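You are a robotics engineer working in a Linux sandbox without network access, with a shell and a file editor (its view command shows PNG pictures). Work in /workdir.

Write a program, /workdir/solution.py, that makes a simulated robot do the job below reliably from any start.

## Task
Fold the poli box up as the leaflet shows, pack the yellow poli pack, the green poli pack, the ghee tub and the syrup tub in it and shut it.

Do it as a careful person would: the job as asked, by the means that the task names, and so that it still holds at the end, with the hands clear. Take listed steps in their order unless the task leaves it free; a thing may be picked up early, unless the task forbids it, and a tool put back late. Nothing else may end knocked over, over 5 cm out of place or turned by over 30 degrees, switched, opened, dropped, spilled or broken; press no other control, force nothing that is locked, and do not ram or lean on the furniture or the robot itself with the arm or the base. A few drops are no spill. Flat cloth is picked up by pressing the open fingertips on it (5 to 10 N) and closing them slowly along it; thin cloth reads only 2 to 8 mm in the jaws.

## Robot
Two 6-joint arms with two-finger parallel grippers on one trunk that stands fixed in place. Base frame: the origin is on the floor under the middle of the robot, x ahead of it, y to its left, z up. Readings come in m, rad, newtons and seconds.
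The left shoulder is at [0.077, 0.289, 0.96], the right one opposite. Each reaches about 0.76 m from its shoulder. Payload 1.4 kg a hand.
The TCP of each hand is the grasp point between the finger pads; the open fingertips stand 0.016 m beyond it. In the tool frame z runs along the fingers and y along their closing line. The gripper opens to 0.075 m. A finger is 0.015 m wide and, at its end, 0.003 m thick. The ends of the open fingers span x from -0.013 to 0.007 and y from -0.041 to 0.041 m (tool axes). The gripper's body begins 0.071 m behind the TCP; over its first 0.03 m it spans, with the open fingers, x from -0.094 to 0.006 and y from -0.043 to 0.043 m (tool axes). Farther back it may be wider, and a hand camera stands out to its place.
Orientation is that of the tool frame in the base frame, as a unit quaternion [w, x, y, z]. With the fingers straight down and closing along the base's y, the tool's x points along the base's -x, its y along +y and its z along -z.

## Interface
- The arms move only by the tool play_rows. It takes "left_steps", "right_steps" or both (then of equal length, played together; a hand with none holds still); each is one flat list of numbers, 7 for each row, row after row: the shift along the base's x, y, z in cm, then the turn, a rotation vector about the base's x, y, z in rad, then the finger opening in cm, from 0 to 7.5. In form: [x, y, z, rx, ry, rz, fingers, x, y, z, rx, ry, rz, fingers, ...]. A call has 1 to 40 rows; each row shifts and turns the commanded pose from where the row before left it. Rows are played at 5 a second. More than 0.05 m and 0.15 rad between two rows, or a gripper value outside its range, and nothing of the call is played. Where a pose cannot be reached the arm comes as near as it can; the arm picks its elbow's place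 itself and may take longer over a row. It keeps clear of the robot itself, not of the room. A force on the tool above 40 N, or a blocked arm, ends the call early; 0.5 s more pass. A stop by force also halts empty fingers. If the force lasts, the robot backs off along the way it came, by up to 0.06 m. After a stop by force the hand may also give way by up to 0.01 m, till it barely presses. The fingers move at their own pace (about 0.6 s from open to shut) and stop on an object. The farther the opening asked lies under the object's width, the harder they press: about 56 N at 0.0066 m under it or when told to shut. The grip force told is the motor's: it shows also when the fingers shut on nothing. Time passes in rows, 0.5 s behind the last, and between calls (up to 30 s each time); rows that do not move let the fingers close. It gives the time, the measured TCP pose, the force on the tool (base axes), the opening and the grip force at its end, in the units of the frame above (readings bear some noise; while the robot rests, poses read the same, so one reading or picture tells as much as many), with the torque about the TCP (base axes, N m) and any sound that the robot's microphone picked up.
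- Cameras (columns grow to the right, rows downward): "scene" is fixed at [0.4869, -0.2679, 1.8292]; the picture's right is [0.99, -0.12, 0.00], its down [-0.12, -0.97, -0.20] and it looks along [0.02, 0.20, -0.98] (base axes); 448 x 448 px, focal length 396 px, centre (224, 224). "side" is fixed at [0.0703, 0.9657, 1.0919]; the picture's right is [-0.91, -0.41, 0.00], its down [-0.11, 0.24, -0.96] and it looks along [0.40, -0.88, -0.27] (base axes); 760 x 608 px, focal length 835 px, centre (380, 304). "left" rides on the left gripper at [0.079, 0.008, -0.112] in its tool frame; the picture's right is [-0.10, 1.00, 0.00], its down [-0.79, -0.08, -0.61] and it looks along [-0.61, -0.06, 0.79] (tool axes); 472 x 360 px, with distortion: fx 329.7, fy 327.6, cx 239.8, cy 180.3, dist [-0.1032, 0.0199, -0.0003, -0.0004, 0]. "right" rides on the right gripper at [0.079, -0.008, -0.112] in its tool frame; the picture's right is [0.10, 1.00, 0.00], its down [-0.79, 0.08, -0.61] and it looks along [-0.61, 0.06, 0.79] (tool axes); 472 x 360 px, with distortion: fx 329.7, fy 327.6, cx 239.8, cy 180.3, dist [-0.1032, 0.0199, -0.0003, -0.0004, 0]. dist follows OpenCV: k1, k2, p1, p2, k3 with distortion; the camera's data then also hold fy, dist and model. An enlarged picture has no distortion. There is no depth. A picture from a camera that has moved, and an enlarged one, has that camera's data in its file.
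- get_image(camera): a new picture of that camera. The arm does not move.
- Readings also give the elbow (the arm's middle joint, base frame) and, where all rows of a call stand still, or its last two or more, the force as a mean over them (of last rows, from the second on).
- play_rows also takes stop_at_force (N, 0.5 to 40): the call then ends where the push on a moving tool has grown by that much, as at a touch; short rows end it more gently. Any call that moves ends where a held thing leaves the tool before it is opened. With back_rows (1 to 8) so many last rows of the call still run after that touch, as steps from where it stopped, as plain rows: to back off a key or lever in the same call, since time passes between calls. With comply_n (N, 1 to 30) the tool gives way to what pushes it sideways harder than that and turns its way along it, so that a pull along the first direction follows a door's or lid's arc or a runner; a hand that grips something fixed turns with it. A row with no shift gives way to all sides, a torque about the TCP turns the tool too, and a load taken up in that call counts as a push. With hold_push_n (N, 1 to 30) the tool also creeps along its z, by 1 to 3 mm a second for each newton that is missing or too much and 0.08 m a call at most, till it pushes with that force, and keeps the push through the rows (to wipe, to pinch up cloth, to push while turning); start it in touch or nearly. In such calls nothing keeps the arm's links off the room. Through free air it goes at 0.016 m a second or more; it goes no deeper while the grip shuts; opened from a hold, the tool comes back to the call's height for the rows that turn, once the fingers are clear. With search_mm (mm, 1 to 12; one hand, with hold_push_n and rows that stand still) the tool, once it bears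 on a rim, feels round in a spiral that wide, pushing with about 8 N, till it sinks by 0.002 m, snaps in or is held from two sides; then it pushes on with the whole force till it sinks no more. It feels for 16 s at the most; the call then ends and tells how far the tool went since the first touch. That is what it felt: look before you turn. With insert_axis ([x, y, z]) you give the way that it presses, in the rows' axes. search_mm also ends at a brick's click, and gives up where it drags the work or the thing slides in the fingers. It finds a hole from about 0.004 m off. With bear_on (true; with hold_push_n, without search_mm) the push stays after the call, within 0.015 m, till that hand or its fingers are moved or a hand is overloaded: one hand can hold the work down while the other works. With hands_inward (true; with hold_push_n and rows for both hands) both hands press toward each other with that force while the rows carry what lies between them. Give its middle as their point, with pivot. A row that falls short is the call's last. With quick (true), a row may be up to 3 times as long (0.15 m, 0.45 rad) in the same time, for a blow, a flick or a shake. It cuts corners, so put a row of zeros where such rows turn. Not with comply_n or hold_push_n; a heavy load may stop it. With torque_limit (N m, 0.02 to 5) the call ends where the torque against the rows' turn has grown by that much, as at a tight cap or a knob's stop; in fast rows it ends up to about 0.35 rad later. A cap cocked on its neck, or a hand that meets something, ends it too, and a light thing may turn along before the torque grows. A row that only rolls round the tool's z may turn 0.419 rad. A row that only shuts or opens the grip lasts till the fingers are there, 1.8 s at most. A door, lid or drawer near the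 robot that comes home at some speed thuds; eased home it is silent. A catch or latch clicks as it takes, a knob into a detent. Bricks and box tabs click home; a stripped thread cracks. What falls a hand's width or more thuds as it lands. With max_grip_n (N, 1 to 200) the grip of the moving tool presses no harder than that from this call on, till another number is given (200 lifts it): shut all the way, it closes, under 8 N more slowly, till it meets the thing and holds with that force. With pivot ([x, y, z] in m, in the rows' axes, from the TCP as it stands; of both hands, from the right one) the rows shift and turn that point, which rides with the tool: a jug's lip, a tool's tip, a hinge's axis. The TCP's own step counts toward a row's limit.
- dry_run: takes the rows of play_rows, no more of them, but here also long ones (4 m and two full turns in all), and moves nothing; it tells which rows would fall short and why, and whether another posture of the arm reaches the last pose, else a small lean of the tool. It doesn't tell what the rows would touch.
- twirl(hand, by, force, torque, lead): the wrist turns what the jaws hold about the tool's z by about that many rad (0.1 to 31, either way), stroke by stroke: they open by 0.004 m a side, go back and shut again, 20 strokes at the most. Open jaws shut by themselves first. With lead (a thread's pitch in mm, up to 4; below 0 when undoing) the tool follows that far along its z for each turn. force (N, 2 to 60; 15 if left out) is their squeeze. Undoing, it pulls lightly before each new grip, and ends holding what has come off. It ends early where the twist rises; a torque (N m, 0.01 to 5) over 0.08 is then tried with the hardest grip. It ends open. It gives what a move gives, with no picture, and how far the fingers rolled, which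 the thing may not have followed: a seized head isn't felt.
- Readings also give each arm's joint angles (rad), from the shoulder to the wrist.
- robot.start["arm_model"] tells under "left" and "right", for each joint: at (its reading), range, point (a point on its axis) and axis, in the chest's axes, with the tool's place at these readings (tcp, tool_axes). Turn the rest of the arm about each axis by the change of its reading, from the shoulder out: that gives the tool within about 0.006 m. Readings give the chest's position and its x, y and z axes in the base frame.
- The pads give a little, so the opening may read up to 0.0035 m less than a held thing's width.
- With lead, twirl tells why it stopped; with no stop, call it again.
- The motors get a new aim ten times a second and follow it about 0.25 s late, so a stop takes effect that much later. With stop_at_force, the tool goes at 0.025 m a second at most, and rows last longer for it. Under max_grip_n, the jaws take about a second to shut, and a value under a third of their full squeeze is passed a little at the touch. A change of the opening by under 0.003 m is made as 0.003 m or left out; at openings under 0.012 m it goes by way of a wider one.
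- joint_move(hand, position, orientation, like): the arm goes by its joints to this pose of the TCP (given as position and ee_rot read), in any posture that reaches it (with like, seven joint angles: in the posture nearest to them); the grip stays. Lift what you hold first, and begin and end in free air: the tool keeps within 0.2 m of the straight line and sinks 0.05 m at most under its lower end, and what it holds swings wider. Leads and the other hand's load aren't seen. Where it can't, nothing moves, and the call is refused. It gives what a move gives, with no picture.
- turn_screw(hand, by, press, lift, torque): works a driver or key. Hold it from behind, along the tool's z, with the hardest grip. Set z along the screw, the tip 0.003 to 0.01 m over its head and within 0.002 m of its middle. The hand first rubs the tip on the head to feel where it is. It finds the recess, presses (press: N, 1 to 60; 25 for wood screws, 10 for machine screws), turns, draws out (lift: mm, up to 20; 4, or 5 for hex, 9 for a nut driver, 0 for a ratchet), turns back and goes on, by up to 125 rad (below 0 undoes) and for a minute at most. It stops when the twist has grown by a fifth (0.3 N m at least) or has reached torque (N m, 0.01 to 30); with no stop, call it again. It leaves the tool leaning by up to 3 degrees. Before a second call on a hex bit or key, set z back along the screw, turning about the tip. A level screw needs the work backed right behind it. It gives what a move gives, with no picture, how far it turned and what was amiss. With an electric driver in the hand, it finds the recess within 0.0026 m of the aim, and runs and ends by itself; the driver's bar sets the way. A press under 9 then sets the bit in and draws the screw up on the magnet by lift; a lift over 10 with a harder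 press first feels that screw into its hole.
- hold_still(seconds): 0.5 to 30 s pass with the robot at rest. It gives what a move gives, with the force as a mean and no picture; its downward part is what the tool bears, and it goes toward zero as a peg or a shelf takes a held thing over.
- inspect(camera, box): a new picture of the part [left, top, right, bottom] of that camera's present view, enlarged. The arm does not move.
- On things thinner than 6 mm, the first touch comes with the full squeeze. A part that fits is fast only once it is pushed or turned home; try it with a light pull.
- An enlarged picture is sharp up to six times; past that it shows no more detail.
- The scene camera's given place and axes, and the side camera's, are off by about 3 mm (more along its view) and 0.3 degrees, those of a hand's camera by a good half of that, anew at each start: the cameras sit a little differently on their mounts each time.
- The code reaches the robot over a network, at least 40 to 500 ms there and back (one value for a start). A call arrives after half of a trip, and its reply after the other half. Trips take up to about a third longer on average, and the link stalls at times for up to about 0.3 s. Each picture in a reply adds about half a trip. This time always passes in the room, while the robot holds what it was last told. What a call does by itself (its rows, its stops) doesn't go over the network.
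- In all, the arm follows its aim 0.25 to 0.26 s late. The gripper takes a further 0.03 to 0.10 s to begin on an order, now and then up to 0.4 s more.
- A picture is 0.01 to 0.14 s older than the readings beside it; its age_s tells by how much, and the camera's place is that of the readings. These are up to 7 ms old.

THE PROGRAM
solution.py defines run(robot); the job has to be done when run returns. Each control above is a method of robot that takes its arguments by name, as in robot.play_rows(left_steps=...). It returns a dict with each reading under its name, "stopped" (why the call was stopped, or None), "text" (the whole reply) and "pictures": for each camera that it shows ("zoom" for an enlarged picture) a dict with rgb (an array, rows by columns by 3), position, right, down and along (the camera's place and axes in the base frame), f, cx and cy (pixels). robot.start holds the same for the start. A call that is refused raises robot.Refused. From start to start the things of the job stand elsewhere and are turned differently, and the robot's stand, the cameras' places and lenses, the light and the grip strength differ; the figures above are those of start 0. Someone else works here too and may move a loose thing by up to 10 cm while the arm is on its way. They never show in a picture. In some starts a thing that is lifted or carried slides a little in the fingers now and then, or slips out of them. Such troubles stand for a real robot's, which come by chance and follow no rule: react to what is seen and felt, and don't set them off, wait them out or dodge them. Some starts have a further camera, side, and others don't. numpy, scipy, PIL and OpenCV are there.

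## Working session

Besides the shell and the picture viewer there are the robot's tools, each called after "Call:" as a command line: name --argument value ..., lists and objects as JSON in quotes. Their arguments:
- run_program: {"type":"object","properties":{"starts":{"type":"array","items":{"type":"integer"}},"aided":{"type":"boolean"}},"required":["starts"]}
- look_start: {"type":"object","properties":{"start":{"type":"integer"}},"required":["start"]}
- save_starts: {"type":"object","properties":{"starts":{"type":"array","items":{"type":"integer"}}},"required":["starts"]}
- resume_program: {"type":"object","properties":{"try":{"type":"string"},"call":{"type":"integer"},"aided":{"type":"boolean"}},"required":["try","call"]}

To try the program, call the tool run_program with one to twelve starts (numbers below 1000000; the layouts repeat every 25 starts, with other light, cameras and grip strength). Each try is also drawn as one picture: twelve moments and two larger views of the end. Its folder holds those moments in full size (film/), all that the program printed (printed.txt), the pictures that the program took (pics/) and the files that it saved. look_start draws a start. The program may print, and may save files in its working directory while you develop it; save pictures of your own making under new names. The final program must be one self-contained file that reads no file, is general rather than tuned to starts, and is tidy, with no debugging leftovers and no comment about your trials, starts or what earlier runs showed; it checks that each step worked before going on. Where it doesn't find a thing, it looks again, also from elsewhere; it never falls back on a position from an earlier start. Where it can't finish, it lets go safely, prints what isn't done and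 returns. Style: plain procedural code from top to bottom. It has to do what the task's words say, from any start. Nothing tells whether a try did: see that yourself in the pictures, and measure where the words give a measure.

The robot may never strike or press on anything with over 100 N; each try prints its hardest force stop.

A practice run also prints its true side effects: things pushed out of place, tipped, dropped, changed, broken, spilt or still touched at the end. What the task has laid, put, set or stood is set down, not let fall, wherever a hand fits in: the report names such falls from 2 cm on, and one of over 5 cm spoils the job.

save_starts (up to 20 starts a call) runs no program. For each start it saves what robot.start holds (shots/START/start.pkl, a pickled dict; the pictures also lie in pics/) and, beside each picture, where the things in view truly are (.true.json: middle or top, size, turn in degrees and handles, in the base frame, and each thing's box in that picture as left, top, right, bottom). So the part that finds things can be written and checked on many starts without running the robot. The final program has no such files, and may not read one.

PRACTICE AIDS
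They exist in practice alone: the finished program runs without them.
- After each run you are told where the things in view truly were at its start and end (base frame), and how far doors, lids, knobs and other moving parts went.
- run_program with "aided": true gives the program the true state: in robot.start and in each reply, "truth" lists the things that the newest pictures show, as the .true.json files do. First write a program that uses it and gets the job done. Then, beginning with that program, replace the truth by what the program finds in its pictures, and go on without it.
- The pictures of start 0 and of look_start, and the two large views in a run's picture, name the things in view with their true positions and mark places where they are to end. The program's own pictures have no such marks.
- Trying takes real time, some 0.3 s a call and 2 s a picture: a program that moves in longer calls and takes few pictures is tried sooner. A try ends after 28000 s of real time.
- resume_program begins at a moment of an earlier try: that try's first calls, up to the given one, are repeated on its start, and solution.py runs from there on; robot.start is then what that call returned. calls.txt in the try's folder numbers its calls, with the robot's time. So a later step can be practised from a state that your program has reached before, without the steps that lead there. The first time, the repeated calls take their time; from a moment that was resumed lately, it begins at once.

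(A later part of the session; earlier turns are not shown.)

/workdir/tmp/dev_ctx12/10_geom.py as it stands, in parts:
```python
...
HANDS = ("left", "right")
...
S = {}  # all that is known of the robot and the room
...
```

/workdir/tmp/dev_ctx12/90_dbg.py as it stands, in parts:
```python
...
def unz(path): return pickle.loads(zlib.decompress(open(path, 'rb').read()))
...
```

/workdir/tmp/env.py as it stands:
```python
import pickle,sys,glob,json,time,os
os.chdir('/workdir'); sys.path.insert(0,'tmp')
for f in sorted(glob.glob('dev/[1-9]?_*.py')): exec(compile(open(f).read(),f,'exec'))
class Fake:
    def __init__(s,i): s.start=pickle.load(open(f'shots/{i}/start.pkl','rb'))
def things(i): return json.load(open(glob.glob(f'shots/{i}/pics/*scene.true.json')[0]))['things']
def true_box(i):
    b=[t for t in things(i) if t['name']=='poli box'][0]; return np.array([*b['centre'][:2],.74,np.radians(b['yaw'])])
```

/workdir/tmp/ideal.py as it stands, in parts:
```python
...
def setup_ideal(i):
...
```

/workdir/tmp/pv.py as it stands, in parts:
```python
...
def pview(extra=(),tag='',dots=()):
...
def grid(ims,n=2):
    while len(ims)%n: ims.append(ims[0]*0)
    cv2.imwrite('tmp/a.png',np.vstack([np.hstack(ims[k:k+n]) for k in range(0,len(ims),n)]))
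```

```bash
cd /workdir; for i in 7 24; do tail -n 3 tmp/ideal/$i.txt; done; cat tmp/pv.py; cat tmp/ideal.py; cat dev/42_room.py
```

```text
-- shut_box 5s rows 4569
-- tray_home 0s rows 4569
DONE 7
  slide tray [558, -153, 71] -> [518, -53, 41]
-- tray_home 1s rows 5189
DONE 24
exec(open('/workdir/tmp/ideal.py').read().split("if __name__")[0])
def st(i,tag):
    setup_ideal(i); S.update(pickle.load(open(f'tmp/ideal/{i}_{tag}.pkl','rb'))); S['quarters']=[q for q in S['quarters'] if q!=2] or [0]
def pview(extra=(),tag='',dots=()):
    im=np.zeros((*PLAN[3:],3),np.uint8); im[S['top']>0]=(70,100,130); im[S['clutter']==0]=(0,0,200)
    P=plan_points(TABLE+.02)
    for A,b in S['room'].values():
        for z in (.15,.01):
            P[...,2]=TABLE+z; im[((P@A.T-b).max(-1)<0)]=(230,230,230) if z<.1 else (150,150,150)
    P[...,2]=.84; im[(P@SHELF[0].T-SHELF[1]).max(-1)<0]//=2
    def poly(p,c): cv2.polylines(im,[np.round((np.asarray(p)[:,:2]-PLAN[:2])/PLAN[2]).astype(np.int32)[:,::-1].copy()],True,c,1)
    for d in dots: im[cells(d)]=(255,0,255)
    fr=panel_frames(S['angles'])
    for k,(R,t) in fr.items(): poly(to_world(np.c_[PANELS[k][3],np.zeros(len(PANELS[k][3]))]@R.T+t),(200,255,255))
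    poly(footprint(S['tray'],TRAY),(255,200,0)); poly(footprint(S['home'],TRAY),(120,90,0))
    for k,p in S['goods'].items(): poly(footprint(p,GOODS[k][0]),(0,255,255) if 'yel' in k else (0,255,0))
    for p in extra: poly(p,(255,0,255))
    for f,_ in S['feet'].values(): c=cells(f); cv2.circle(im,(int(c[1]),int(c[0])),int(.52/PLAN[2]),(255,255,255),1)
    im=np.ascontiguousarray(im[::-1,::-1]); cv2.putText(im,tag,(3,14),0,.5,(255,0,255),1); return im
def grid(ims,n=2):
    while len(ims)%n: ims.append(ims[0]*0)
    cv2.imwrite('tmp/a.png',np.vstack([np.hstack(ims[k:k+n]) for k in range(0,len(ims),n)]))
import pickle,sys,glob,json,time,os
os.chdir('/workdir'); sys.path.insert(0,'tmp')
src=open('tmp/env.py').read()
if os.environ.get('SNAP'): src=src.replace("'dev/","'tmp/snap/")
exec(src)
import traceback
DBG['keep']=False
def save(tag): pass
def look_at(name,expected={}): S['angles'].update({k:(54 if k in EARS and DBG.get('half') and v>0 else v) for k,v in expected.items()} if name=='box' and not DBG.pop('failed',0) else {}); DBG['half']=0
def make_sure(name): pass
def measure(*a): return True
def hand_picture(h): return None
def corrected(c): return c
@wrap('let_go')
def _(f): DBG['failed']=1; f()
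@wrap('pinch_and_turn')
def _(f,hand,strokes,hold,dwell=0.):
    DBG['half']=np.linalg.norm(sum(rotvec(b[1]@a[1].T) for a,b in zip(strokes[1],strokes[1][1:])))<np.radians(125) and DBG.get('ear0'); f(hand,strokes,hold,dwell)
@wrap('ear_job')
def _(f,name): DBG['ear0']=S['angles'][name]<20; return f(name)
def setup_ideal(i):
    f=Fake(i); begin(f); S['box']=true_box(i); c=camera_of(f.start['pictures']['scene']); c['hidden']=robot_mask(c); cams=[c]
    S['paper']['scene']=None
    g=sorted(glob.glob(f'runs/053_start{i}/state_cal.pkl'))
    if g:
        d=pickle.load(open(g[-1],'rb'))[0]
        if 'first' in d: cams.append(d['scene'])
    read_room(cams); T=things(i)
    pk=[t for t in T if t['name']=='poli pack']; tb=[t for t in T if 'tub' in t['name']]
    S['home']=S['tray'].copy()
    if len(pk)==2 and len(tb)==2:
        pk.sort(key=lambda a:-np.linalg.norm(np.array(a['centre'])-np.mean([t['centre'] for t in tb],0)))
        for n,t in zip(list(GOODS)[:2]+[t['name'] for t in tb],pk+tb): S['goods'][n]=np.r_[t['centre'][:2],.744,np.radians(t['yaw'])]
    else:
        print('goods guessed'); sg=1 if (rot(EZ*S['tray'][3])@EX)[0]>0 else -1
        for n,(x,y) in zip(GOODS,((85,0),(0,0),(-82,45),(-82,-45))): S['goods'][n]=np.r_[to_world((sg*x,y,4),S['tray']),S['tray'][3]+np.pi/2]
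    for h in HANDS: S['aim'][h]=pose_at(h,PARKED,75.)
    class R:
        def hold_still(s,**k): return S['reply']
    S['robot']=R(); S['unsure']=set(); S['clicks']=2; S['rows']=0
def play(paths,carrying=False,**o):
    S['rows']+=max(map(len,paths.values()))
    B={}
    for h,path in paths.items():
        p,R,op,load=(a[0] for a in stacked([path])); q,room=inverse(h,p,R); B[h]=balls(h,q,op); fn=traceback.extract_stack()[-2:-6:-1]
        where='/'.join(f.name for f in fn)
        if room.min()<0.005: print('   !! reach',h,where,int(room.argmin()),len(path),np.degrees(q[room.argmin()]).round())
        for n,sol in {'shelf':SHELF,**S['room']}.items():
            d=distance(B[h],sol).min()/MM
            if d<-2: print('   !! hit',n,h,where,round(d))
        S['aim'][h]=path[-1]
    for h in HANDS: B.setdefault(h,standing(h)[0])
    n=max(len(b) for b in B.values()); a,b=(B[h][np.minimum(np.arange(n),len(B[h])-1)][:,BIG_BALLS] for h in HANDS)
    d=(np.linalg.norm(a[:,:,None]-b[:,None],axis=-1)-RADII[BIG_BALLS][:,None]-RADII[BIG_BALLS]).min()/MM
    if d<-2: print('   !! arms',where,round(d))
def gap(h):
    n=traceback.extract_stack()[-2].name
    return {'roll_wall':8.5,'held':44,'pry':55,'robot_mask':75}.get(n,2.)
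_rp=read_pose
def read_pose(h): return S['sent'][h] if h in S['sent'] else _rp(h)
def dump_state(i,tag): pickle.dump({k:v for k,v in S.items() if k not in('robot','reply')},open(f'tmp/ideal/{i}_{tag}.pkl','wb'))
STAGES=['fold_sides','fold_ears','fold_front','fold_lid','pack_goods','shut_box','tray_home']
def go(i,first=0,last=7):
    setup_ideal(i)
    if first: S.update(pickle.load(open(f'tmp/ideal/{i}_{first}.pkl','rb')))
    print('=== layout',i,bx(S['box']),bx(S['tray']))
    for k in range(first,last):
        t=time.time()
        try: globals()[STAGES[k]]()
        except Trouble as e: print('TROUBLE',e); dump_state(i,'x'); return
        print('--',STAGES[k],'%.0fs'%(time.time()-t),'rows',S['rows'],flush=True); dump_state(i,k+1)
    print('DONE',i)
if __name__=='__main__' and len(sys.argv)>3:
    for i in sys.argv[3:]:
        sys.stdout=open(f'tmp/ideal/{i}.txt','w',buffering=1)
        try: go(int(i),int(sys.argv[1]),int(sys.argv[2]))
        except Exception: traceback.print_exc(file=sys.stdout)


# ---------------------------------------------------------------- the room

LEAFLET = np.array([0.21, 0.185, 0.258])  # half its width, and how far back and up its sheet slopes
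PACK, TUB, TRAY = np.array([62.5, 23, 13]), np.array([21, 21, 15.5]), np.array([130, 100, 6])  # half sizes, mm
LABEL = np.array([5.5, 5.0])  # the border about a pack's label
# in the order of packing: half size and place in the box
GOODS = {"yellow poli pack": (PACK, (0, -50)), "green poli pack": (PACK, (0, 4)),
         "ghee tub": (TUB, (-36, 54)), "syrup tub": (TUB, (36, 54))}


def robot_mask(cam):
    """What the robot covers in a picture of the scene camera."""
    mask = np.zeros(cam["rgb"].shape[:2], np.uint8)
    paint(mask, cam, np.array([(x, y, z) for x in (-0.06, 0.18) for y in (-0.44, 0.44) for z in (0.779, 0.9)]))
    for hand in HANDS:
        for middle, radius in zip(balls(hand, joints(hand), gap(hand)), RADII):
            size = (radius + 0.012 + 0.01 * (radius > 0.04)) * cam["f"] / ((middle - cam["position"]) @ cam["axes"][:, 2])
            cv2.circle(mask, project(cam, middle).round().astype(int).tolist(), int(size) + 1, 1, -1)
    return mask > 0


def cells(points):
    """Indices of points in the table plan."""
    index = np.round((np.asarray(points)[..., :2] - PLAN[:2]) / PLAN[2]).astype(int)
    return tuple(np.moveaxis(np.clip(index, 0, np.array(PLAN[3:]) - 1), -1, 0))


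def fill(outlines):
    """The cells of the table plan within polygons."""
    mask = np.zeros(PLAN[3:], np.uint8)
    for outline in outlines:
        cv2.fillPoly(mask, [np.round((np.asarray(outline)[:, :2] - PLAN[:2]) / PLAN[2]).astype(np.int32)[:, ::-1].copy()], 1)
    return mask > 0


def hull(mask):
    return cv2.convexHull((np.argwhere(mask) * PLAN[2] + PLAN[:2]).astype(np.float32))[:, 0]


def largest(mask):
    labels = ndimage.label(mask)[0]
    return mask & (labels == np.argmax(np.r_[0, np.bincount(labels.ravel())[1:]]))


def distances(mask):
    """How far (mm) each cell of the plan is from the marked ones."""
    return np.minimum(cv2.distanceTransform(np.uint8(~mask), cv2.DIST_L2, 5), 300) * PLAN[2] / MM


def rectangle(mask):
    """The pose of the least rectangle about cells of the plan, with its x along its length."""
    middle, size, degrees = cv2.minAreaRect(hull(mask))
    return np.array([*middle, S["box"][2], np.radians(degrees + 90 * (size[1] > size[0]))])


def footprint(pose, half):
    return to_world(np.array([(1, 1, 0), (1, -1, 0), (-1, -1, 0), (-1, 1, 0)]) * half, pose)


def solid(pose, half):
    return block(pose[:3] + EZ * half[2] * MM, rot(EZ * pose[3]), half * MM)


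def tray_solid():
    return solid(S["tray"], TRAY + [0, 0, 12])


def in_frame(pose, points):
    """Points (mm) in the frame of a thing."""
    return (points - pose[:3]) @ rot(EZ * pose[3]) / MM


def carrier(name):
    """What one of the goods lies on: the box, the tray or the table."""
    for thing, half in (("box", [90, 95]), ("tray", TRAY[:2])):
        if (np.abs(in_frame(S[thing], S["goods"][name][:3])[:2]) < half).all():
            return thing
    return "table"


def find_leaflet(cams, blank):
    """The middle of the foot of the leaflet's sheet and the way it faces, or None."""
    def rim(out):
        u, v = np.linspace(-0.95, 0.95, 14), np.linspace(0.05, 0.7, 6)
        sides = [np.c_[0 * v + sign * (1 + out), v, v] for sign in (-1, 1)]
        return np.vstack([np.c_[u, 0 * u - out, 0 * u + max(0, -out)], *sides]) * LEAFLET

    u, v = (g.ravel() for g in np.meshgrid(np.linspace(-0.8, 0.8, 6), [0.2, 0.45, 0.7]))
    inner, outer = np.vstack([rim(-0.025), rim(-0.06), np.c_[u, v, v] * LEAFLET]), np.vstack([rim(0.03), rim(0.12)])
    maps = []
    for cam in cams:
        rgb = cam["rgb"].astype(np.float32) / S["paper"]["scene"]
        white = (rgb[..., 2] > 0.9 * rgb[..., 0]) & (rgb.min(2) > 0.55)
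        white = ndimage.gaussian_filter(ndimage.binary_closing(white, iterations=2) * 2.0 - 1, 1.2)
        own = np.zeros(white.shape, np.uint8)
        cv2.fillConvexPoly(own, cv2.convexHull(project(cam, plan_points(TABLE)[blank]).astype(np.int32)), 1)
        maps.append(np.where(cam["hidden"], 0, np.where(own, -1, white)))
    white = np.pad(np.sum(maps, 0) / np.maximum(np.sum(np.array(maps) != 0, 0), 1), 1)

    def score(poses):
        c, s = np.cos(poses[:, 2:]), np.sin(poses[:, 2:])
        total = 0
        for sign, P in ((1, inner), (-1, outer)):
            world = np.stack([poses[:, :1] + c * P[:, 0] - s * P[:, 1], poses[:, 1:2] + s * P[:, 0] + c * P[:, 1], TABLE + P[:, 2] + 0 * c], -1)
            px = np.clip(project(cams[0], world).round().astype(int) + 1, 0, len(white) - 1)
            total = total + sign * white[px[..., 1], px[..., 0]].sum(1)
        return total

    poses = np.mgrid[0.25:1.0:0.02, -0.5:0.8:0.02, -2.2:0.3:0.08].reshape(3, -1).T
    for step in (0.005, 0.002, 0.002):
        poses = poses[score(poses).argmax()] + np.mgrid[-3:4, -3:4, -3:4].reshape(3, -1).T * step * np.array([1, 1, 4])
    scores = score(poses)
    return poses[scores.argmax()] if scores.max() > 30 else None


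def read_room(cams, close_ups=()):
    """Where the table is and what stands on it, from scene pictures of the flat blank; hand pictures fill in what those miss."""
    blank = fill([to_world(np.c_[panel[3], np.zeros(len(panel[3]))]) for panel in PANELS.values()])
    view, seen, overlooked = np.zeros((*PLAN[3:], 3)), fill([]), fill([])
    for cam in [*cams[::-1], *close_ups]:
        new = ~seen & (plan_view(dict(cam, rgb=~cam["hidden"] * np.float32(1)), TABLE) > 0.99)
        if "hand" in cam:
            new &= plan_points(0)[..., 0] > 0.3
            view[new] = plan_view(cam, TABLE)[new] * S["paper"]["scene"] / S["paper"][cam["hand"]]
        else:
            view[new], overlooked = plan_view(cam, TABLE)[new], overlooked | new
        seen |= new
    view = ndimage.gaussian_filter(view, (1, 1, 0)) + 4
    paper = S["paper"]["scene"] = np.median(view[blank & seen], 0)
    tint = np.log(view[..., ::2] / view[..., 1:2])
    ring = ndimage.binary_dilation(blank, iterations=12) & ~ndimage.binary_dilation(blank, iterations=3) & seen
    wood = np.median(tint[ring & (tint[..., 0] - tint[..., 1] > np.log(paper[0] / paper[2]) + 0.12)], 0)
    sunlit = (view[..., 0] > 240) & (view[..., 2] < 0.8 * view[..., 0]) & (view[..., 1] > 0.7 * view[..., 0])
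    table = seen & ((np.abs(tint - wood) < [0.11, 0.13]).all(-1) & (view[..., 1] > 0.22 * paper[1]) | sunlit)
    table = ndimage.binary_opening(table | ndimage.binary_dilation(blank, iterations=2), iterations=2)
    labels = ndimage.label(table)[0]
    table &= np.bincount(labels.ravel(), overlooked.ravel())[labels] > 2500
    sure = table & ~ndimage.binary_dilation(blank, iterations=3) | ndimage.binary_erosion(blank, iterations=12)
    teal = seen & (distances(fill([hull(sure)])) < 60) & (tint[..., 0] - np.log(paper[0] / paper[1]) < -0.3)
    S["tray"] = rectangle(teal & ndimage.binary_fill_holes(largest(ndimage.binary_closing(teal, iterations=3))))
    known = [footprint(S["tray"], TRAY)]
    outline = hull(sure | fill([footprint(S["tray"], TRAY - 10)]))
    top = fill([outline])
    things = ndimage.binary_opening(top & seen & ~table & (np.abs(tint - wood) > 0.2).any(-1), iterations=5)
    leaflet = find_leaflet(cams, blank)
    if leaflet is not None:
        foot, M = np.array([*leaflet[:2], TABLE]), rot(EZ * leaflet[2])
        A, b = block(foot + M @ (LEAFLET * [0, 0.5, 0.5]), M, LEAFLET * [1, 0.55, 0.53])
        face = M @ unit([0, -LEAFLET[2], LEAFLET[1]])
        S["room"]["leaflet"] = np.vstack([A, face]), np.r_[b, face @ foot + 0.005]
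        sheet = foot + np.array([(1, 0, 0), (1, 1, 1), (-1, 1, 1), (-1, 0, 0)]) * LEAFLET @ M.T
        eye = cams[0]["position"]
        known.append(eye + (sheet - eye) * (eye[2] - TABLE) / (eye[2] - sheet[:, 2:]))
    things = ndimage.binary_opening(things & ~ndimage.binary_dilation(fill(known), iterations=8), iterations=4)
    trunk = np.linalg.norm(plan_points(0), axis=-1) < 0.11
    S["clutter"], S["top"] = distances(things | trunk), distances(~top)
    corners = cv2.approxPolyDP(outline, 0.015, True)[:, 0]
    front = max(corners - np.roll(corners, -1, 0), key=lambda edge: np.linalg.norm(edge) * (edge[1] > 0.5 * np.linalg.norm(edge)))
    for hand, way in zip(HANDS, np.outer([1, -1], unit([*front, 0]))):  # beyond the table's ends there may be a wall
        S["room"][hand] = -way[None], np.array([-max(S["feet"][hand][0] @ way + 0.235, (outline @ way[:2]).max())])


def look_past_tray():
    """Pictures of the table beyond the tray, which the scene camera may not take in."""
    hand, pictures = HANDS[int(S["tray"][1] < S["box"][1])], []
    beyond = S["tray"] - 0.2 * np.r_[S["room"][hand][0][0], 0]
    for pose in viewpoints(hand, beyond, (0.36, 0.5), 3, 0.3):
        travel(hand, pose, 130)
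        pictures.append(corrected(hand_picture(hand)))
    park(hand)
    return pictures


def outline_points(angles, names=PANELS, step=15):
    """Points along the edges of the panels, in the box frame."""
    frames, points = panel_frames(angles), []
    for name in names:
        flat = np.vstack([along_outline(PANELS[name][3], step)[0], PANELS[name][3]])
        points.append(np.c_[flat, np.full(len(flat), CARD / 2)] @ frames[name][0].T + frames[name][1])
    return np.vstack(points)


def swept(states):
    return np.vstack([outline_points({**S["angles"], **state}, step=25) for state in states])


def placed(points, boxes):
    """Points of the box frame in the base frame, for each of many poses of the box."""
    c, s, (x, y, z) = np.cos(boxes[:, 3:]), np.sin(boxes[:, 3:]), np.asarray(points, float).T * MM
    return np.stack([c * x - s * y, s * x + c * y, z + 0 * c], -1) + boxes[:, None, :3]


def floor_room(name):
    """How far each cell of the plan is from what lies on the table, other than this thing and its load."""
    outlines = [footprint(pose, GOODS[k][0]) for k, pose in S["goods"].items() if carrier(k) == "table"]
    if name != "tray":
        outlines.append(footprint(S["tray"], TRAY))
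    else:
        lows = [to_world(points[points[:, 2] < 45]) for points in (outline_points(S["angles"], [panel], 5) for panel in PANELS)]
        outlines += [cv2.convexHull(low[:, :2].astype(np.float32))[:, 0] for low in lows if len(low)]
    return distances(fill(outlines))


def footing(name, poses, shapes=()):
    """How well the table bears the box or the tray at many poses: 10 is safe. A tipped box bears on the wall that is down."""
    def inside(*points):
        return S["top"][cells(placed([(*point, 0) for point in points], poses))].min(1)

    x, y = (80, 85) if name == "box" else (105, 75)
    margins = [inside((x, y), (x, -y), (-x, y), (-x, -y)) + 6, (inside((0, 80 * (name == "box"))) - 20) / 3]
    return np.min(margins + [inside((0, 185 * np.sign(shape["base"]))) / 2 for shape in shapes if "base" in shape], 0)


def elbow_room(name, poses, points, floor=None, shapes=()):
    """How far (mm) points of the box or the tray keep from all else, and no more than its footing, at many poses."""
    world, floor = placed(points, poses), floor_room(name) if floor is None else floor
    gaps = [floor[cells(world[:, points[:, 2] < 45])].min(1), S["clutter"][cells(world[:, points[:, 2] < 120])].min(1),
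            footing(name, poses, shapes)]
    gaps += [(A @ world.swapaxes(1, 2) - b[:, None]).max(1).min(1) / MM for A, b in (SHELF, *S["room"].values())]
    return np.min(gaps, 0)
```

```bash
cd /workdir; cat > tmp/t42.py <<'E'
exec(open('/workdir/tmp/pv.py').read())
ims=[]
for i in (3,13,2,7):
    setup_ideal(i)
    f=sorted(glob.glob(f'runs/089_start{i}/state_*.pkz'),key=lambda s:int(s.split('_')[-1][:-4]))[-1]
    d,n=unz(f); S.update(d)
    ims.append(pview(tag=str(i)))
    print(i,{h:(S['room'][h][0].round(2),S['room'][h][1].round(3)) for h in HANDS})
grid(ims)
E
OMP_NUM_THREADS=1 python3 tmp/t42.py
```

```text
3 {'left': (array([[ 0.7, -0.7, -0. ]]), array([-0.4])), 'right': (array([[-0.7,  0.7,  0. ]]), array([-0.8]))}
13 {'left': (array([[ 0.7, -0.7, -0. ]]), array([-0.4])), 'right': (array([[-0.7,  0.7,  0. ]]), array([-0.8]))}
2 {'left': (array([[ 0.7, -0.7, -0. ]]), array([-0.5])), 'right': (array([[-0.7,  0.7,  0. ]]), array([-0.8]))}
7 {'left': (array([[-0., -1., -0.]]), array([-0.6])), 'right': (array([[0., 1., 0.]]), array([-0.8]))}
```

View /workdir/tmp/a.png

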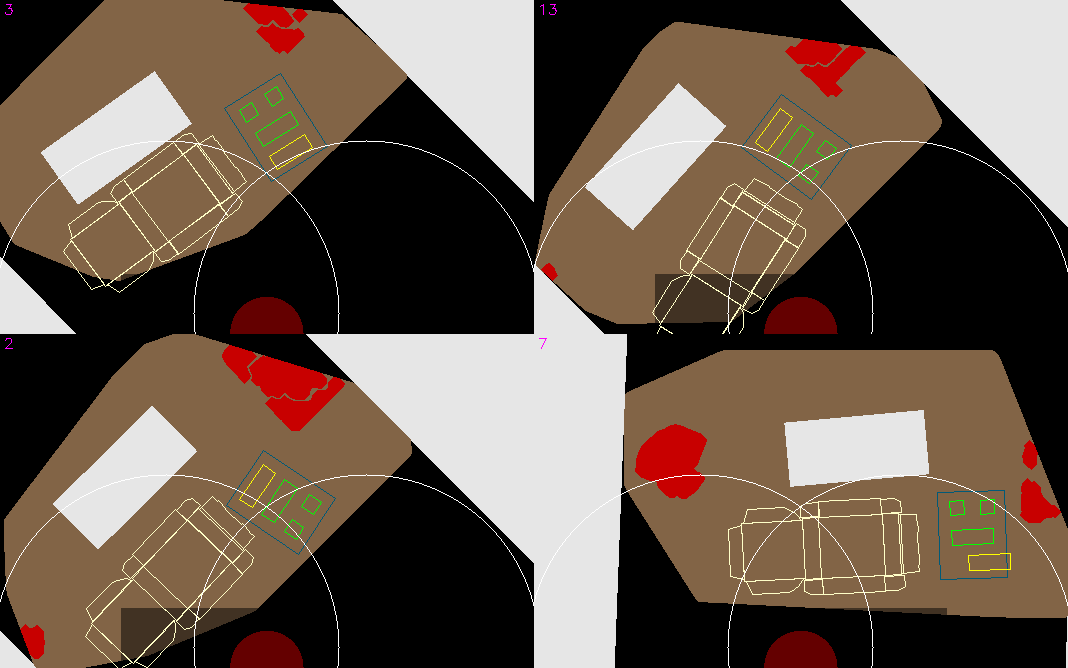

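```bash
cd /workdir; ls runs/089_start7 | head -40; cat dev/44_track.py; python3 - <<'E'
exec(open('/workdir/tmp/env.py').read())
for t in things(7): print(t['name'],t['centre'],t.get('yaw'))
d,n=unz('runs/089_start7/state_51.pkz'); print(d['goods'],d['tray'])
E
```

```text
calls.txt
film
film.png
log.txt
m_44_T.pkz
m_45_YPP.pkz
m_46_YPP.pkz
m_47_YPP.pkz
m_50_YPP.pkz
m_51_GPP.pkz
m_51_GT.pkz
m_51_ST.pkz
m_51_YPP.pkz
pics
printed.txt
room.pkz
solution.py
state_51.pkz


# ---------------------------------------------------------------- following the box, the tray and the goods

SWEEPS = {"back wall": (0, 93, 1.2), "lid": (-6, 99, 1.5), "lid flap": (-27, 100, 3), **dict.fromkeys(FRONT, (0, 97, 3))}


def tints(cam, blur=0.8):
    """The logarithms of a picture's red, green and blue, less those of the card; what is hidden has none."""
    rgb = ndimage.gaussian_filter(cam["rgb"].astype(np.float32), (blur, blur, 0))
    rgb[cam["hidden"]] = np.nan
    return np.moveaxis(np.log((rgb + 8) / (np.float32(S["paper"][cam.get("hand", "scene")]) + 8)), -1, 0)


def fluting(cam):
    """How much (0 to 1) each pixel looks like an edge that is cut across the flutes: it is dotted, and changes every way."""
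    grey = np.log(cam["rgb"][..., :2].mean(-1, dtype=np.float32) / np.float32(S["paper"][cam.get("hand", "scene")][1]) + 0.12)
    size = max(1.0, 1.3 * MM * cam["f"] / np.linalg.norm(cam["position"] - S["box"][:3]))
    gx, gy = (ndimage.gaussian_filter(grey, 0.6 * size, order) * size for order in ((0, 1), (1, 0)))
    xx, yy, xy = (ndimage.gaussian_filter(g, 1.3 * size) for g in (gx * gx, gy * gy, gx * gy))
    half = np.hypot((xx - yy) / 2, xy)
    dots = np.sqrt(np.abs((xx + yy) / 2 - half)) - 0.12 * np.sqrt((xx + yy) / 2 + half)
    dots = np.maximum(dots - ndimage.gaussian_filter(dots, 5 * size), 0)
    return dots / (dots + 0.012)


def edge_image(cam, blur):
    """Measures in which the card's edges stand out: its paleness, its hue, which shade does not change, and its fluting."""
    red, _, blue = tints(cam, blur)
    return np.dstack([np.maximum(1.6 * blue - 0.6 * red, -1.5), 2 * np.minimum(blue - red, 0), fluting(cam)])


def probe(image, cam, points):
    """A picture's values at points in the room."""
    uv = project(cam, points).astype(np.float32).reshape(-1, points.shape[-2], 2)
    return cv2.remap(image, uv, None, cv2.INTER_LINEAR, borderValue=[np.nan] * 4).reshape(points.shape[:-1] + image.shape[2:])


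def search(score, pose, reach, spin, size):
    """The pose within a reach (m) and a spin (degrees) that scores best, and its score. The thing is so many m across."""
    for step in (0.004, 0.002, 0.001, 0.0005):
        n, m = int(reach / step), int(np.radians(spin) * size / step / 2)
        poses = pose + np.mgrid[-n:n + 1, -n:n + 1, 0:1, -m:m + 1].reshape(4, -1).T * [step, step, 0, 2 * step / size]
        scores = np.concatenate([score(part) for part in np.array_split(poses, len(poses) // 2000 + 1)])
        pose, reach, spin = poses[scores.argmax()], 1.1 * step, np.degrees(2.2 * step / size) * (spin > 0)
    return pose, scores.max()


def screened(points, eye, solids):
    """Whether solids stand between points and an eye."""
    hidden, rays = np.zeros(len(points), bool), eye - points
    for A, b in solids:
        room, rate = b - points @ A.T, rays @ A.T + 1e-12
        first, last = np.where(rate < 0, room / rate, 0.005).max(1), np.where(rate > 0, room / rate, 1).min(1)
        hidden |= np.maximum(first, 0.005) < last
    return hidden


def box_edges():
    """Points on the panels' outlines and their normals, and the numbers of their panels and of those beyond (-1: none)."""
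    edges = []
    for own, (name, (parent, _, _, outline)) in enumerate(PANELS.items()):
        points, normals = along_outline(outline, 4)
        beyond = np.full(len(points), -1)
        for k, (neighbour, (its_parent, _, _, its_outline)) in enumerate(PANELS.items()):
            if neighbour == parent or its_parent == name:
                beyond[within(its_outline, points + normals)] = k
        edges.append((np.c_[points, 0 * beyond + CARD / 2], np.c_[normals, 0 * beyond], 0 * beyond + own, beyond))
    return [np.concatenate(column) for column in zip(*edges)]


def edge_frames(angles):
    """The edge points in the box frame, the ways out of their panels, and the normals of their inner faces and of those beyond."""
    (points, normals, own, beyond), (R, t) = S["edges"], map(np.array, zip(*panel_frames(angles).values()))
    return (R[own] @ points[..., None])[..., 0] + t[own], (R[own] @ normals[..., None])[..., 0], R[own, :, 2], R[beyond, :, 2]


def wall_closed(angles):
    return sum(angles[name] for name in FRONT) > 245


def edge_probes(angles, cam, width):
    """Which edge points show, the way across them in the picture, for each two pale points and a dark one, and which are fluted.

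    A cut edge that faces the camera is a dark line. A face is paler than the room beyond it, and than a face that looks up less.
    """
    points, out, face, next_face = edge_frames(angles)
    view = to_box(cam["position"]) - points
    view /= np.linalg.norm(view, axis=1)[:, None]
    across = cross(cross(face, out), view)
    across *= (np.sign((across * out).sum(1)) / np.linalg.norm(across, axis=1))[:, None]
    cut, facing_eye = S["edges"][3] < 0, (face * view).sum(1)
    up = np.sign(facing_eye) * face[:, 2] > 0.3
    ridge = ~cut & (facing_eye < 0) & ((face * next_face).sum(1) < 0.85) & (up | ((next_face * view).sum(1) > 0))
    dark = cut & ((out * view).sum(1) > 0.45)
    pale = ~dark & (np.abs(facing_eye) > 0.2) & (cut | ridge) & (up | (points[:, 2] > 60))
    points = points + (face * np.sign(facing_eye)[:, None] + out * ridge[:, None]) * (pale * CARD / 2)[:, None]
    buried = np.isin(S["edges"][2], [list(PANELS).index(name) for name in EARS[:2]]) & wall_closed(angles)
    frames, shown = panel_frames(angles), np.flatnonzero((dark | pale) & ~buried)
    solids = [SHELF, *S["room"].values(), *others(None), *(slab(name, frames) for name in PANELS)]
    shown = shown[~screened(to_world(points[shown]), cam["position"], solids)]
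    offsets = np.where(dark[shown, None], [-1.5 - width, 1.5 + width, 0], [-width, -width, width])
    fluted = dark & (np.abs(S["edges"][1][:, 0]) > 0.8) & ((out * view).sum(1) > 0.7)
    return shown, across[shown], points[shown] + offsets.T[..., None] * across[shown], fluted[shown]


def contrast(image, cam, probes, fluted):
    """How clearly (0 to 1) edges show at probes; less than 0 where there is none, and 0 where they are hidden."""
    values = probe(image, cam, probes)
    one, two, dark = np.moveaxis(values + np.roll(values, 1, -2), -3, 0) / 2  # neighbours even out the flutes
    step = np.maximum((one + two) / 2 - dark, 0)[..., :2].sum(-1) / 1.5
    step /= step + 0.15
    return np.nan_to_num(np.where(fluted, 0.3 * step + 1.3 * dark[..., 2] - 0.45, step - 0.25))


def agreement(image, cam, angles, width):
    """How well the box's edges agree with a picture, point by point; edges that fall together count once."""
    _, _, probes, fluted = edge_probes(angles, cam, width)
    middles = to_world(probes.mean(0))
    seen = project(cam, middles) * np.linalg.norm(cam["position"] - S["box"][:3]) / cam["f"] / MM
    return contrast(image, cam, to_world(probes), fluted) / np.exp(-squares(seen, seen) / 9).sum(1)


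def fit_box(cam, image, doubts):
    """Adjust the box's pose and the angles that are in doubt till its edges fall on those in a picture."""
    names, prior = list(doubts), np.diag(np.array([50, 50, 20, *doubts.values()]) ** -2.0)
    total = np.zeros(len(prior))
    for width in (5, 4, 3, 2):
        shown, across, probes, fluted = edge_probes(S["angles"], cam, 1.2)
        offsets = np.arange(-width, width + 0.1, 0.4)
        scores = contrast(image, cam, to_world(probes + offsets[:, None, None, None] * across), fluted)
        peak, points = scores.argmax(0), edge_frames(S["angles"])[0][shown]
        found = (scores.max(0) > 0.12) & (peak > 0) & (peak < len(offsets) - 1)
        shifts = [EX, EY, np.cross(EZ, points) * np.radians(1)]
        shifts += [edge_frames({**S["angles"], name: S["angles"][name] + 1})[0][shown] - points for name in names]
        J, step = np.stack([(shift * across).sum(1) for shift in shifts], 1), np.zeros(len(prior))
        for _ in range(5):
            weight = 0.3 * found / (1 + ((offsets[peak] - J @ step) / (width / 3)) ** 2)
            step = np.linalg.solve(J.T @ (J * weight[:, None]) + prior, J.T @ (weight * offsets[peak]) - prior @ total)
        total += step
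        S["box"] = np.r_[to_world([*step[:2], 0]), S["box"][3] + np.radians(step[2])]
        S["angles"].update({name: S["angles"][name] + change for name, change in zip(names, step[3:])})
    scores = agreement(image, cam, S["angles"], 1.2)
    return (scores > 0.06).sum() / max(80, (scores != 0).sum())


def borne_by(names):
    """These panels and all that hang on them."""
    names = list(names)
    for name, panel in PANELS.items():
        if panel[0] in names and name not in names:
            names.append(name)
    return names


def track_box(cam, expected, reach, spin):
    """Find the box near where it was, and the angles of the panels that were to change. Tells what share of its edges shows."""
    sharp, soft = edge_image(cam, 0.7), edge_image(cam, 1.3)
    before, loose = dict(S["angles"]), borne_by(expected)

    def fit(angles):
        return 1.35 * agreement(soft, cam, angles, 2.0).sum()

    def find_pose(reach, spin, skip):
        shown, _, probes, fluted = edge_probes(S["angles"], cam, 2.5)
        kept = np.flatnonzero(~np.isin(np.array(list(PANELS))[S["edges"][2][shown]], skip))
        kept = kept[np.arange(len(kept)) % max(4, len(kept) // 40) < 4]

        def score(poses):
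            return contrast(soft, cam, placed(probes[:, kept].reshape(-1, 3), poses).reshape(len(poses), 3, -1, 3), fluted[kept]).sum(1)

        if len(kept) > 20:
            S["box"] = search(score, S["box"], reach, spin, 0.35)[0]

    def choices(name):
        low, high, step = SWEEPS.get(name, (-78 * (name in EARS), 112, 3))
        return [{}] + [{name: a} for a in np.arange(low, high, step) if name in expected or abs(a - S["angles"][name]) < 14]

    def settle(states):
        S["angles"] = max(({**S["angles"], **state} for state in states), key=lambda angles: fit(angles) - sum(
            abs(a - S["angles"][name]) / (30 if name in expected else 5) for name, a in angles.items()))

    S["angles"].update(expected)
    find_pose(reach, spin, loose)
    settle({k: before[k] + (v - before[k]) * s for k, v in expected.items()} for s in np.linspace(1, 0, 25))
    if "lid" in expected:
        settle({**a, **b} for a in choices("back wall")[::5] for b in choices("lid")[::4])
    if "lid flap" in expected:
        settle({**a, **b} for a in choices("back wall") for b in choices("lid flap") if abs(a.get("back wall", 0) - S["angles"]["back wall"]) < 14)
    raised = [name for name in PANELS if name in expected or abs(before[name]) > 10]
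    for names in (raised, expected):
        for name in names:
            settle(choices(name))
    find_pose(0.008, 2, [])
    locked = dict.fromkeys([*FRONT, *EARS[:2]], 90.0) if wall_closed(S["angles"]) else {}
    S["angles"].update(locked)
    return fit_box(cam, sharp, {name: 10 if name in expected else 3 for name in raised if name not in locked})


def hue_of(name, cam):
    """How much (0 to 1) each pixel has the colour of the tray or of one of the goods."""
    r, g, b = tints(cam)
    hue = {"tray": (g - r - 0.05) / 0.3, "yellow poli pack": (np.minimum(r, g) - b - 0.45) / 0.5,
           "green poli pack": (g - np.maximum(r, b) - 0.05) / 0.35, "ghee tub": (r + b - 2 * g + 0.1 + np.minimum(r - g, 0)) / 0.7,
           "syrup tub": (b - g - np.maximum(r - g, 0) - 0.05) / 0.4}[name]
    return np.clip(hue, 0, 1), b


def locate(name, cam, pose, reach, spin):
    """The pose of the tray or of one of the goods, and how well (0 to 1) it shows there."""
    hue, blue = hue_of(name, cam)
    half = TRAY if name == "tray" else GOODS[name][0]
    if half is TUB:
        normals = np.array([turn(EZ, a)[:2, 0] for a in range(0, 360, 12)])
        points = normals * half[0]
    else:
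        corners = np.array([(1, 1), (-1, 1), (-1, -1), (1, -1)]) * (half[:2] - LABEL * (half is PACK))
        points, normals = along_outline(corners, half[0] / 7)
    beyond = (normals @ in_frame(pose, cam["position"])[:2] < 0) | (half is PACK)
    rings = np.vstack([np.c_[points + normals * off, np.where(beyond, 2 * half[2], 3)] for off in (-2.2, 2.2)])

    def score(poses):
        world = placed(rings, poses).reshape(len(poses), 2, -1, 3)
        inner, outer = np.moveaxis(probe(hue, cam, world), 1, 0)
        if half is PACK:  # a white label in a coloured border
            step = np.clip(-np.diff(probe(blue, cam, world), axis=1)[:, 0] / 1.2, -0.2, 1)
            gain = step * (0.15 + 0.85 * outer)
        else:
            gain = inner - outer
        return np.nansum(gain, 1) / np.maximum(np.isfinite(gain).sum(1), 0.6 * len(points))

    return search(score, pose, reach, spin * (half is not TUB), 2 * half[0] * MM)


def surroundings(name, margin, expected={}):
    """Points that enclose a thing, with a margin (m)."""
    if name == "box":
        points = to_world(swept([{}, expected]))
    else:
        points = footprint(place_of(name), TRAY if name == "tray" else GOODS[name][0])
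    return np.vstack([points + (x, y, 0) for x in (-margin, margin) for y in (-margin, margin)])


def place_of(name):
    return S["goods"][name] if name in GOODS else S[name]


def views(name, expected):
    """Pictures to look for a thing in, each with the reach and spin of the search: first close, then wide, then from the hands."""
    yield corrected(scene_picture(surroundings(name, 0.02, expected))), 0.028, 10
    yield corrected(scene_picture(surroundings(name, 0.13, expected))), 0.14, 90 if name in GOODS else 36
    for hand in HANDS:
        for pose in viewpoints(hand, place_of(name), (0.27, 0.4), 2, 0.3):
            travel(hand, pose, 130)
            cam = corrected(hand_picture(hand))
            park(hand)
            yield cam, 0.12, 90 if name in GOODS else 36


def measure(name, cam, reach, spin, expected={}):
    """Take note of where a picture shows a thing. Tells whether it does."""
    start, angles = place_of(name), dict(S["angles"])
    if name == "box":
        quality = track_box(cam, expected, reach, spin) - 0.3
        pose, S["box"] = S["box"], start
    else:
        pose, quality = locate(name, cam, start, reach, spin)
        quality -= 0.25 * (name == "tray")
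    if quality < 0.27:
        S["angles"] = angles
    elif name in GOODS:
        S["goods"][name] = pose
    else:
        shift(name, pose)
    return quality >= 0.27


def look_at(name, expected={}):
    """Measure anew where a thing is; of the box, also how the panels stand that were expected to change."""
    start, before = place_of(name), dict(S["angles"])
    for cam, reach, spin in views(name, expected):
        if measure(name, cam, reach, spin, expected):
            if reach > 0.1 or np.linalg.norm((place_of(name) - start) * WAY) > 0.024:
                found, S["angles"] = S["angles"], before
                if not measure(name, *next(views(name, expected)), expected):
                    S["angles"] = found
            return
    raise Trouble("the " + name + " is not to be seen")


def recover(reason):
    """After a setback, get the hands clear and see whether the tray has moved."""
    print("setback:", reason)
    let_go()
    look_at("tray")


def make_sure(name):
    """With a hand over it, see that nobody has moved the box or the tray."""
    cam = corrected(scene_picture(surroundings(name, 0.02)))
    if name == "box":
        scores = agreement(edge_image(cam, 1.3), cam, S["angles"], 2.5)
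        gone = (scores < 0).sum() > 30 + (scores > 0).sum()
    else:
        gone = locate(name, cam, S[name], 0.008, 2)[1] < 0.15 and locate(name, cam, S[name], 0.11, 20)[1] > 0.3
    S["alarms"] = (S["alarms"] + 1) * gone
    if S["alarms"] == 1:
        raise Setback("the " + name + " has been moved")
poli box [0.359, -0.152, 0.741] 3.0
poli pack [0.31, -0.517, 0.757] 92.0Traceback (most recent call last):
  File "<stdin>", line 2, in <module>
KeyError: 'centre'
```

```bash
cd /workdir; python3 - <<'E'
exec(open('/workdir/tmp/env.py').read())
for t in things(7): print(t['name'],t.get('centre'),t.get('yaw'))
d,n=unz('runs/089_start7/state_51.pkz'); print(d['goods'],d['tray'])
E
cat dev/70_run.py; sed -n 1,148p dev/60_pack.py; python3 tmp/m.py runs/089_start7/m_45_YPP.pkz runs/089_start7/m_50_YPP.pkz runs/089_start7/m_51_YPP.pkz
```

```text
poli box [0.359, -0.152, 0.741] 3.0
poli pack [0.31, -0.517, 0.757] 92.0
poli box inside None 3.0
poli pack [0.39, -0.514, 0.757] 92.0
ghee tub [0.476, -0.556, 0.759] 92.0
syrup tub [0.473, -0.466, 0.759] 92.0
poli box left back ear [0.237, -0.038, 0.741] None
poli box back wall [0.352, -0.031, 0.741] None
poli box left lid wing [0.24, 0.081, 0.741] None
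poli box lid [0.346, 0.084, 0.741] None
poli box left side [0.244, -0.158, 0.741] None
poli box right back ear [0.468, -0.025, 0.741] None
poli box right lid wing [0.451, 0.093, 0.741] None
poli box lid flap [0.34, 0.195, 0.741] None
poli box right side [0.475, -0.145, 0.741] None
poli box left front ear [0.251, -0.281, 0.741] None
{'yellow poli pack': array([ 0.3, -0.6,  0.7, -1.5]), 'green poli pack': array([ 0.4, -0.5,  0.7, -1.5]), 'ghee tub': array([ 0.5, -0.6,  0.7,  0. ]), 'syrup tub': array([ 0.5, -0.5,  0.7,  0. ])} [ 0.4 -0.5  0.7  0. ]


# ---------------------------------------------------------------- the job

def survey():
    """Find the blank, the tray, the goods and what else is on the table, and calibrate the arms and cameras."""
    first = camera_of(S["robot"].start["pictures"]["scene"])
    cams = [dict(first, hidden=robot_mask(first))]
    S["flat edges"], S["edges"] = flat_edges(), box_edges()
    retract()
    for _ in range(4):
        S["scene"] = scene_picture()
        cams.append(S["scene"])
        S["box"] = find_blank(corrected(S["scene"]), TABLE)[0]
        read_room(cams)
        try:
            if calibrate(scene_picture(surroundings("box", 0.01))):
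                break
        except Setback as reason:
            print("setback:", reason)
            let_go()
        cams = []
    else:
        raise Trouble("the flat blank cannot be measured")
    read_room([corrected(cam) for cam in cams], look_past_tray())
    look_at("tray")
    S["home"] = S["tray"]
    cam = corrected(scene_picture(surroundings("tray", 0.01)))
    for name in GOODS:
        S["goods"][name] = S["tray"] + [0, 0, 0.004, 0]
        if not measure(name, cam, 0.13, 90):
            look_at(name)


STEPS = {"look round": survey, "fold up the sides": fold_sides, "fold in the ears": fold_ears, "lock the front wall": fold_front,
         "fold the lid": fold_lid, "pack the goods": pack_goods, "shut the box": shut_box}


def run(robot):
    begin(robot)
    left = list(STEPS)
    try:
        while left:
            STEPS[left[0]]()
            left.pop(0)
    except (Trouble, Setback, robot.Refused) as reason:
        print("Stopped, as", reason, "- not done:", ", ".join(left))
    try:
        let_go()
        if "home" in S:
            tray_home()
    except (Trouble, Setback, robot.Refused) as reason:
        print("Not tidied up:", reason)


# ---------------------------------------------------------------- packing

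GRIP_HEIGHT = 10.0  # of the fingertips above the bottom of what they hold
TILTS = (-25, -14, 0, 14, 28)


def pick_options(name, hands=HANDS):
    half, options = GOODS[name][0], []
    for tilt in TILTS:
        for yaw, sway in [(y, s) for y in (0, 180) for s in (-9, 0, 9)] if half is PACK else [(y, 0) for y in range(0, 360, 30)]:
            axes = turn(EZ, yaw) @ turn(EX, sway) @ turn(EY, tilt) @ DOWN
            grip = on_thing(S["goods"][name], EZ * GRIP_HEIGHT, axes, 2 * half[1] + 20)
            options += [(abs(tilt) / 4 + abs(sway), hand, [raised(grip, 95), grip], tilt) for hand in hands]
    return options


def goal(name, quarter):
    """Where a thing is to lie, with the rows in the box turned by so many right angles. The front stays free for the flap."""
    return np.r_[to_world(turn(EZ, 90 * quarter) @ [*GOODS[name][1], CARD] + EY * 9), S["box"][3] + quarter * np.pi / 2]


def place_options(name, quarters, hands=HANDS, tilts=TILTS):
    half, options = GOODS[name][0], []
    for tilt in tilts:
        for quarter in quarters:
            for yaw in (0, 180) if half is PACK else (90, 270):
                axes = turn(EZ, yaw) @ turn(EY, max(tilt, -18)) @ DOWN
                grip = on_thing(goal(name, quarter), EZ * GRIP_HEIGHT, axes, 2 * half[1] + 7)
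                options += [(0, hand, [raised(grip, 95), grip], (tilt, quarter)) for hand in hands]
    return options


def others(name):
    return [solid(pose, GOODS[k][0]) for k, pose in S["goods"].items() if k != name]


def pack_plan(name):
    """The merit of the best way to take a thing and lay it in the box, and the two options."""
    picks, places = rank(pick_options(name), panels() + others(name), enough=10), rank(place_options(name, S["quarters"]), panels(), enough=4)
    pairs = [(a[0] + b[0], a[1], b[1]) for a in picks for b in places if a[1][1] == b[1][1] and a[1][3] == b[1][3][0]]
    return max(pairs, key=lambda pair: pair[0], default=(-np.inf, None, None))


def bring_together(names):
    """Slide the box and the tray to where one hand can take the things of these names from the one to the other."""
    def picking(trays, hand):
        merits = np.array([rough_merits(pick_options(k, [hand]), S["tray"], trays, [], others(k), 10) if carrier(k) == "tray"
                           else np.zeros(len(trays)) for k in names])
        return merits[0] + np.maximum(merits[1:], -12).sum(0) / 2

    boxes, box_ways, box_route = ways("box")
    boxes, box_ways = np.vstack([S["box"], boxes[::3]]), np.r_[0, box_ways[::3] + 0.15]
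    trays, tray_ways, _ = ways("tray", np.full(PLAN[3:], 900.0))
    some = (np.arange(len(trays)) % 3 == 0) | (tray_ways < 0.1)
    index = tuple(np.round((trays - S["tray"])[:, [0, 1, 3]] / GRID[[0, 1, 3]]).astype(int).T + 30)
    low, c, s = shape_of("box"), np.cos(trays[:, 3]), np.sin(trays[:, 3])
    best = (-np.inf, None, None)
    for hand in HANDS:
        placing = np.max([np.min([rough_merits(place_options(k, [quarter], [hand], (-14, 0)), S["box"], boxes, [], panels(), 4)
                                  for k in names], 0) for quarter in S["quarters"]], 0) * 2 - 15 * box_ways
        taking = np.full(len(trays), -np.inf)
        taking[some] = picking(trays[some], hand) - 15 * tray_ways[some]
        for k in spread(boxes, placing, 250):
            if placing[k] + taking.max() + 5 > best[0]:
                x, y, _ = np.moveaxis(to_world(low[low[:, 2] < 45], boxes[k])[:, None] - trays[:, :3], -1, 0) / MM
                gaps = np.maximum(np.abs(x * c + y * s) - TRAY[0], np.abs(y * c - x * s) - TRAY[1]).min(0)
                free = np.zeros((61, 61, 61), bool)
                free[index], free[29:32, 29:32, 29:32] = gaps > 12, True
                labels = ndimage.label(free, np.ones((3, 3, 3)))[0]
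                total = np.where(labels[index] == labels[30, 30, 30], placing[k] + taking + np.minimum(gaps, 40) / 8, -np.inf)
                best = max(best, (total.max(), boxes[k], hand), key=lambda entry: entry[0])
    if best[1] is None:
        raise Setback("no hand can reach both the box and the " + names[0])
    slide("box", box_route(best[1]))
    trays, lengths, route = ways("tray")
    start, best, merits = S["tray"], (pack_plan(names[0])[0], S["tray"]), picking(trays, best[2]) - 15 * lengths
    for k in spread(trays, merits, 25):
        shift("tray", trays[k])
        merit = pack_plan(names[0])[0]
        shift("tray", start)
        if merit > best[0] + 2:
            best = merit, trays[k]
        if best[0] > 2:
            break
    slide("tray", route(best[1]))


def pack_one(name, pick, place):
    hand, start = pick[1], S["goods"][name]

    def held():
        return abs(gap(hand) - 2 * GOODS[name][0][1]) < 6

    def lay(above, grip):
        travel(hand, shut(above), 100, carrying=True)
        move(hand, shut(grip), step=6, carrying=True)
        play({hand: [grip] * 3}, max_grip_n=200)

    travel(hand, pick[2][0])
    if not measure(name, corrected(hand_picture(hand)), 0.016, 8):
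        raise Setback("the " + name + " is not where it was")
    above, grip = (carried(pose, start, S["goods"][name]) for pose in pick[2])
    move(hand, above, grip, step=8)
    play({hand: [shut(grip)] * 7}, max_grip_n=12)
    if held():
        move(hand, shut(above), step=10, carrying=True)
    if not held():
        raise Setback("the " + name + " is not in the hand")
    try:
        lay(*place[2])
    except Setback:
        if held():
            lay(above, grip)
        else:
            S["goods"][name] = np.r_[S["aim"][hand][0][:2], S["goods"][name][2:]]
        raise
    S["goods"][name], S["quarters"] = goal(name, place[3][1]), [place[3][1]]
    move(hand, place[2][0], step=8)
    park(hand)


def in_place(name):
    off = S["goods"][name] - goal(name, S["quarters"][0])
    return np.linalg.norm(off[:2]) < 0.016 and (GOODS[name][0] is TUB or abs(np.sin(off[3])) < 0.2)


def pack_goods():
    for name in GOODS:
        for _ in range(5):
            try:
                look_at(name)
                if pack_plan(name)[0] < 0:
                    bring_together([k for k in GOODS if k not in S["packed"]])
                    look_at(name)
                _, pick, place = pack_plan(name)
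                if pick:
                    pack_one(name, pick, place)
            except Setback as reason:
                recover(reason)
            look_at("box")
            look_at(name)
            if in_place(name):
                break
        if carrier(name) != "box":
            raise Trouble("the " + name + " is not packed")
        S["packed"].append(name)
    see YPP #45 WIDE q0.15 NO d[0, 0, 0]
      1.7s 
    see YPP #50 right WIDE q0.66  d[-82, -52, -90]
      1.4s 
    see YPP #51 q0.07 NO d[0, 0, 0]
      0.0s 
```

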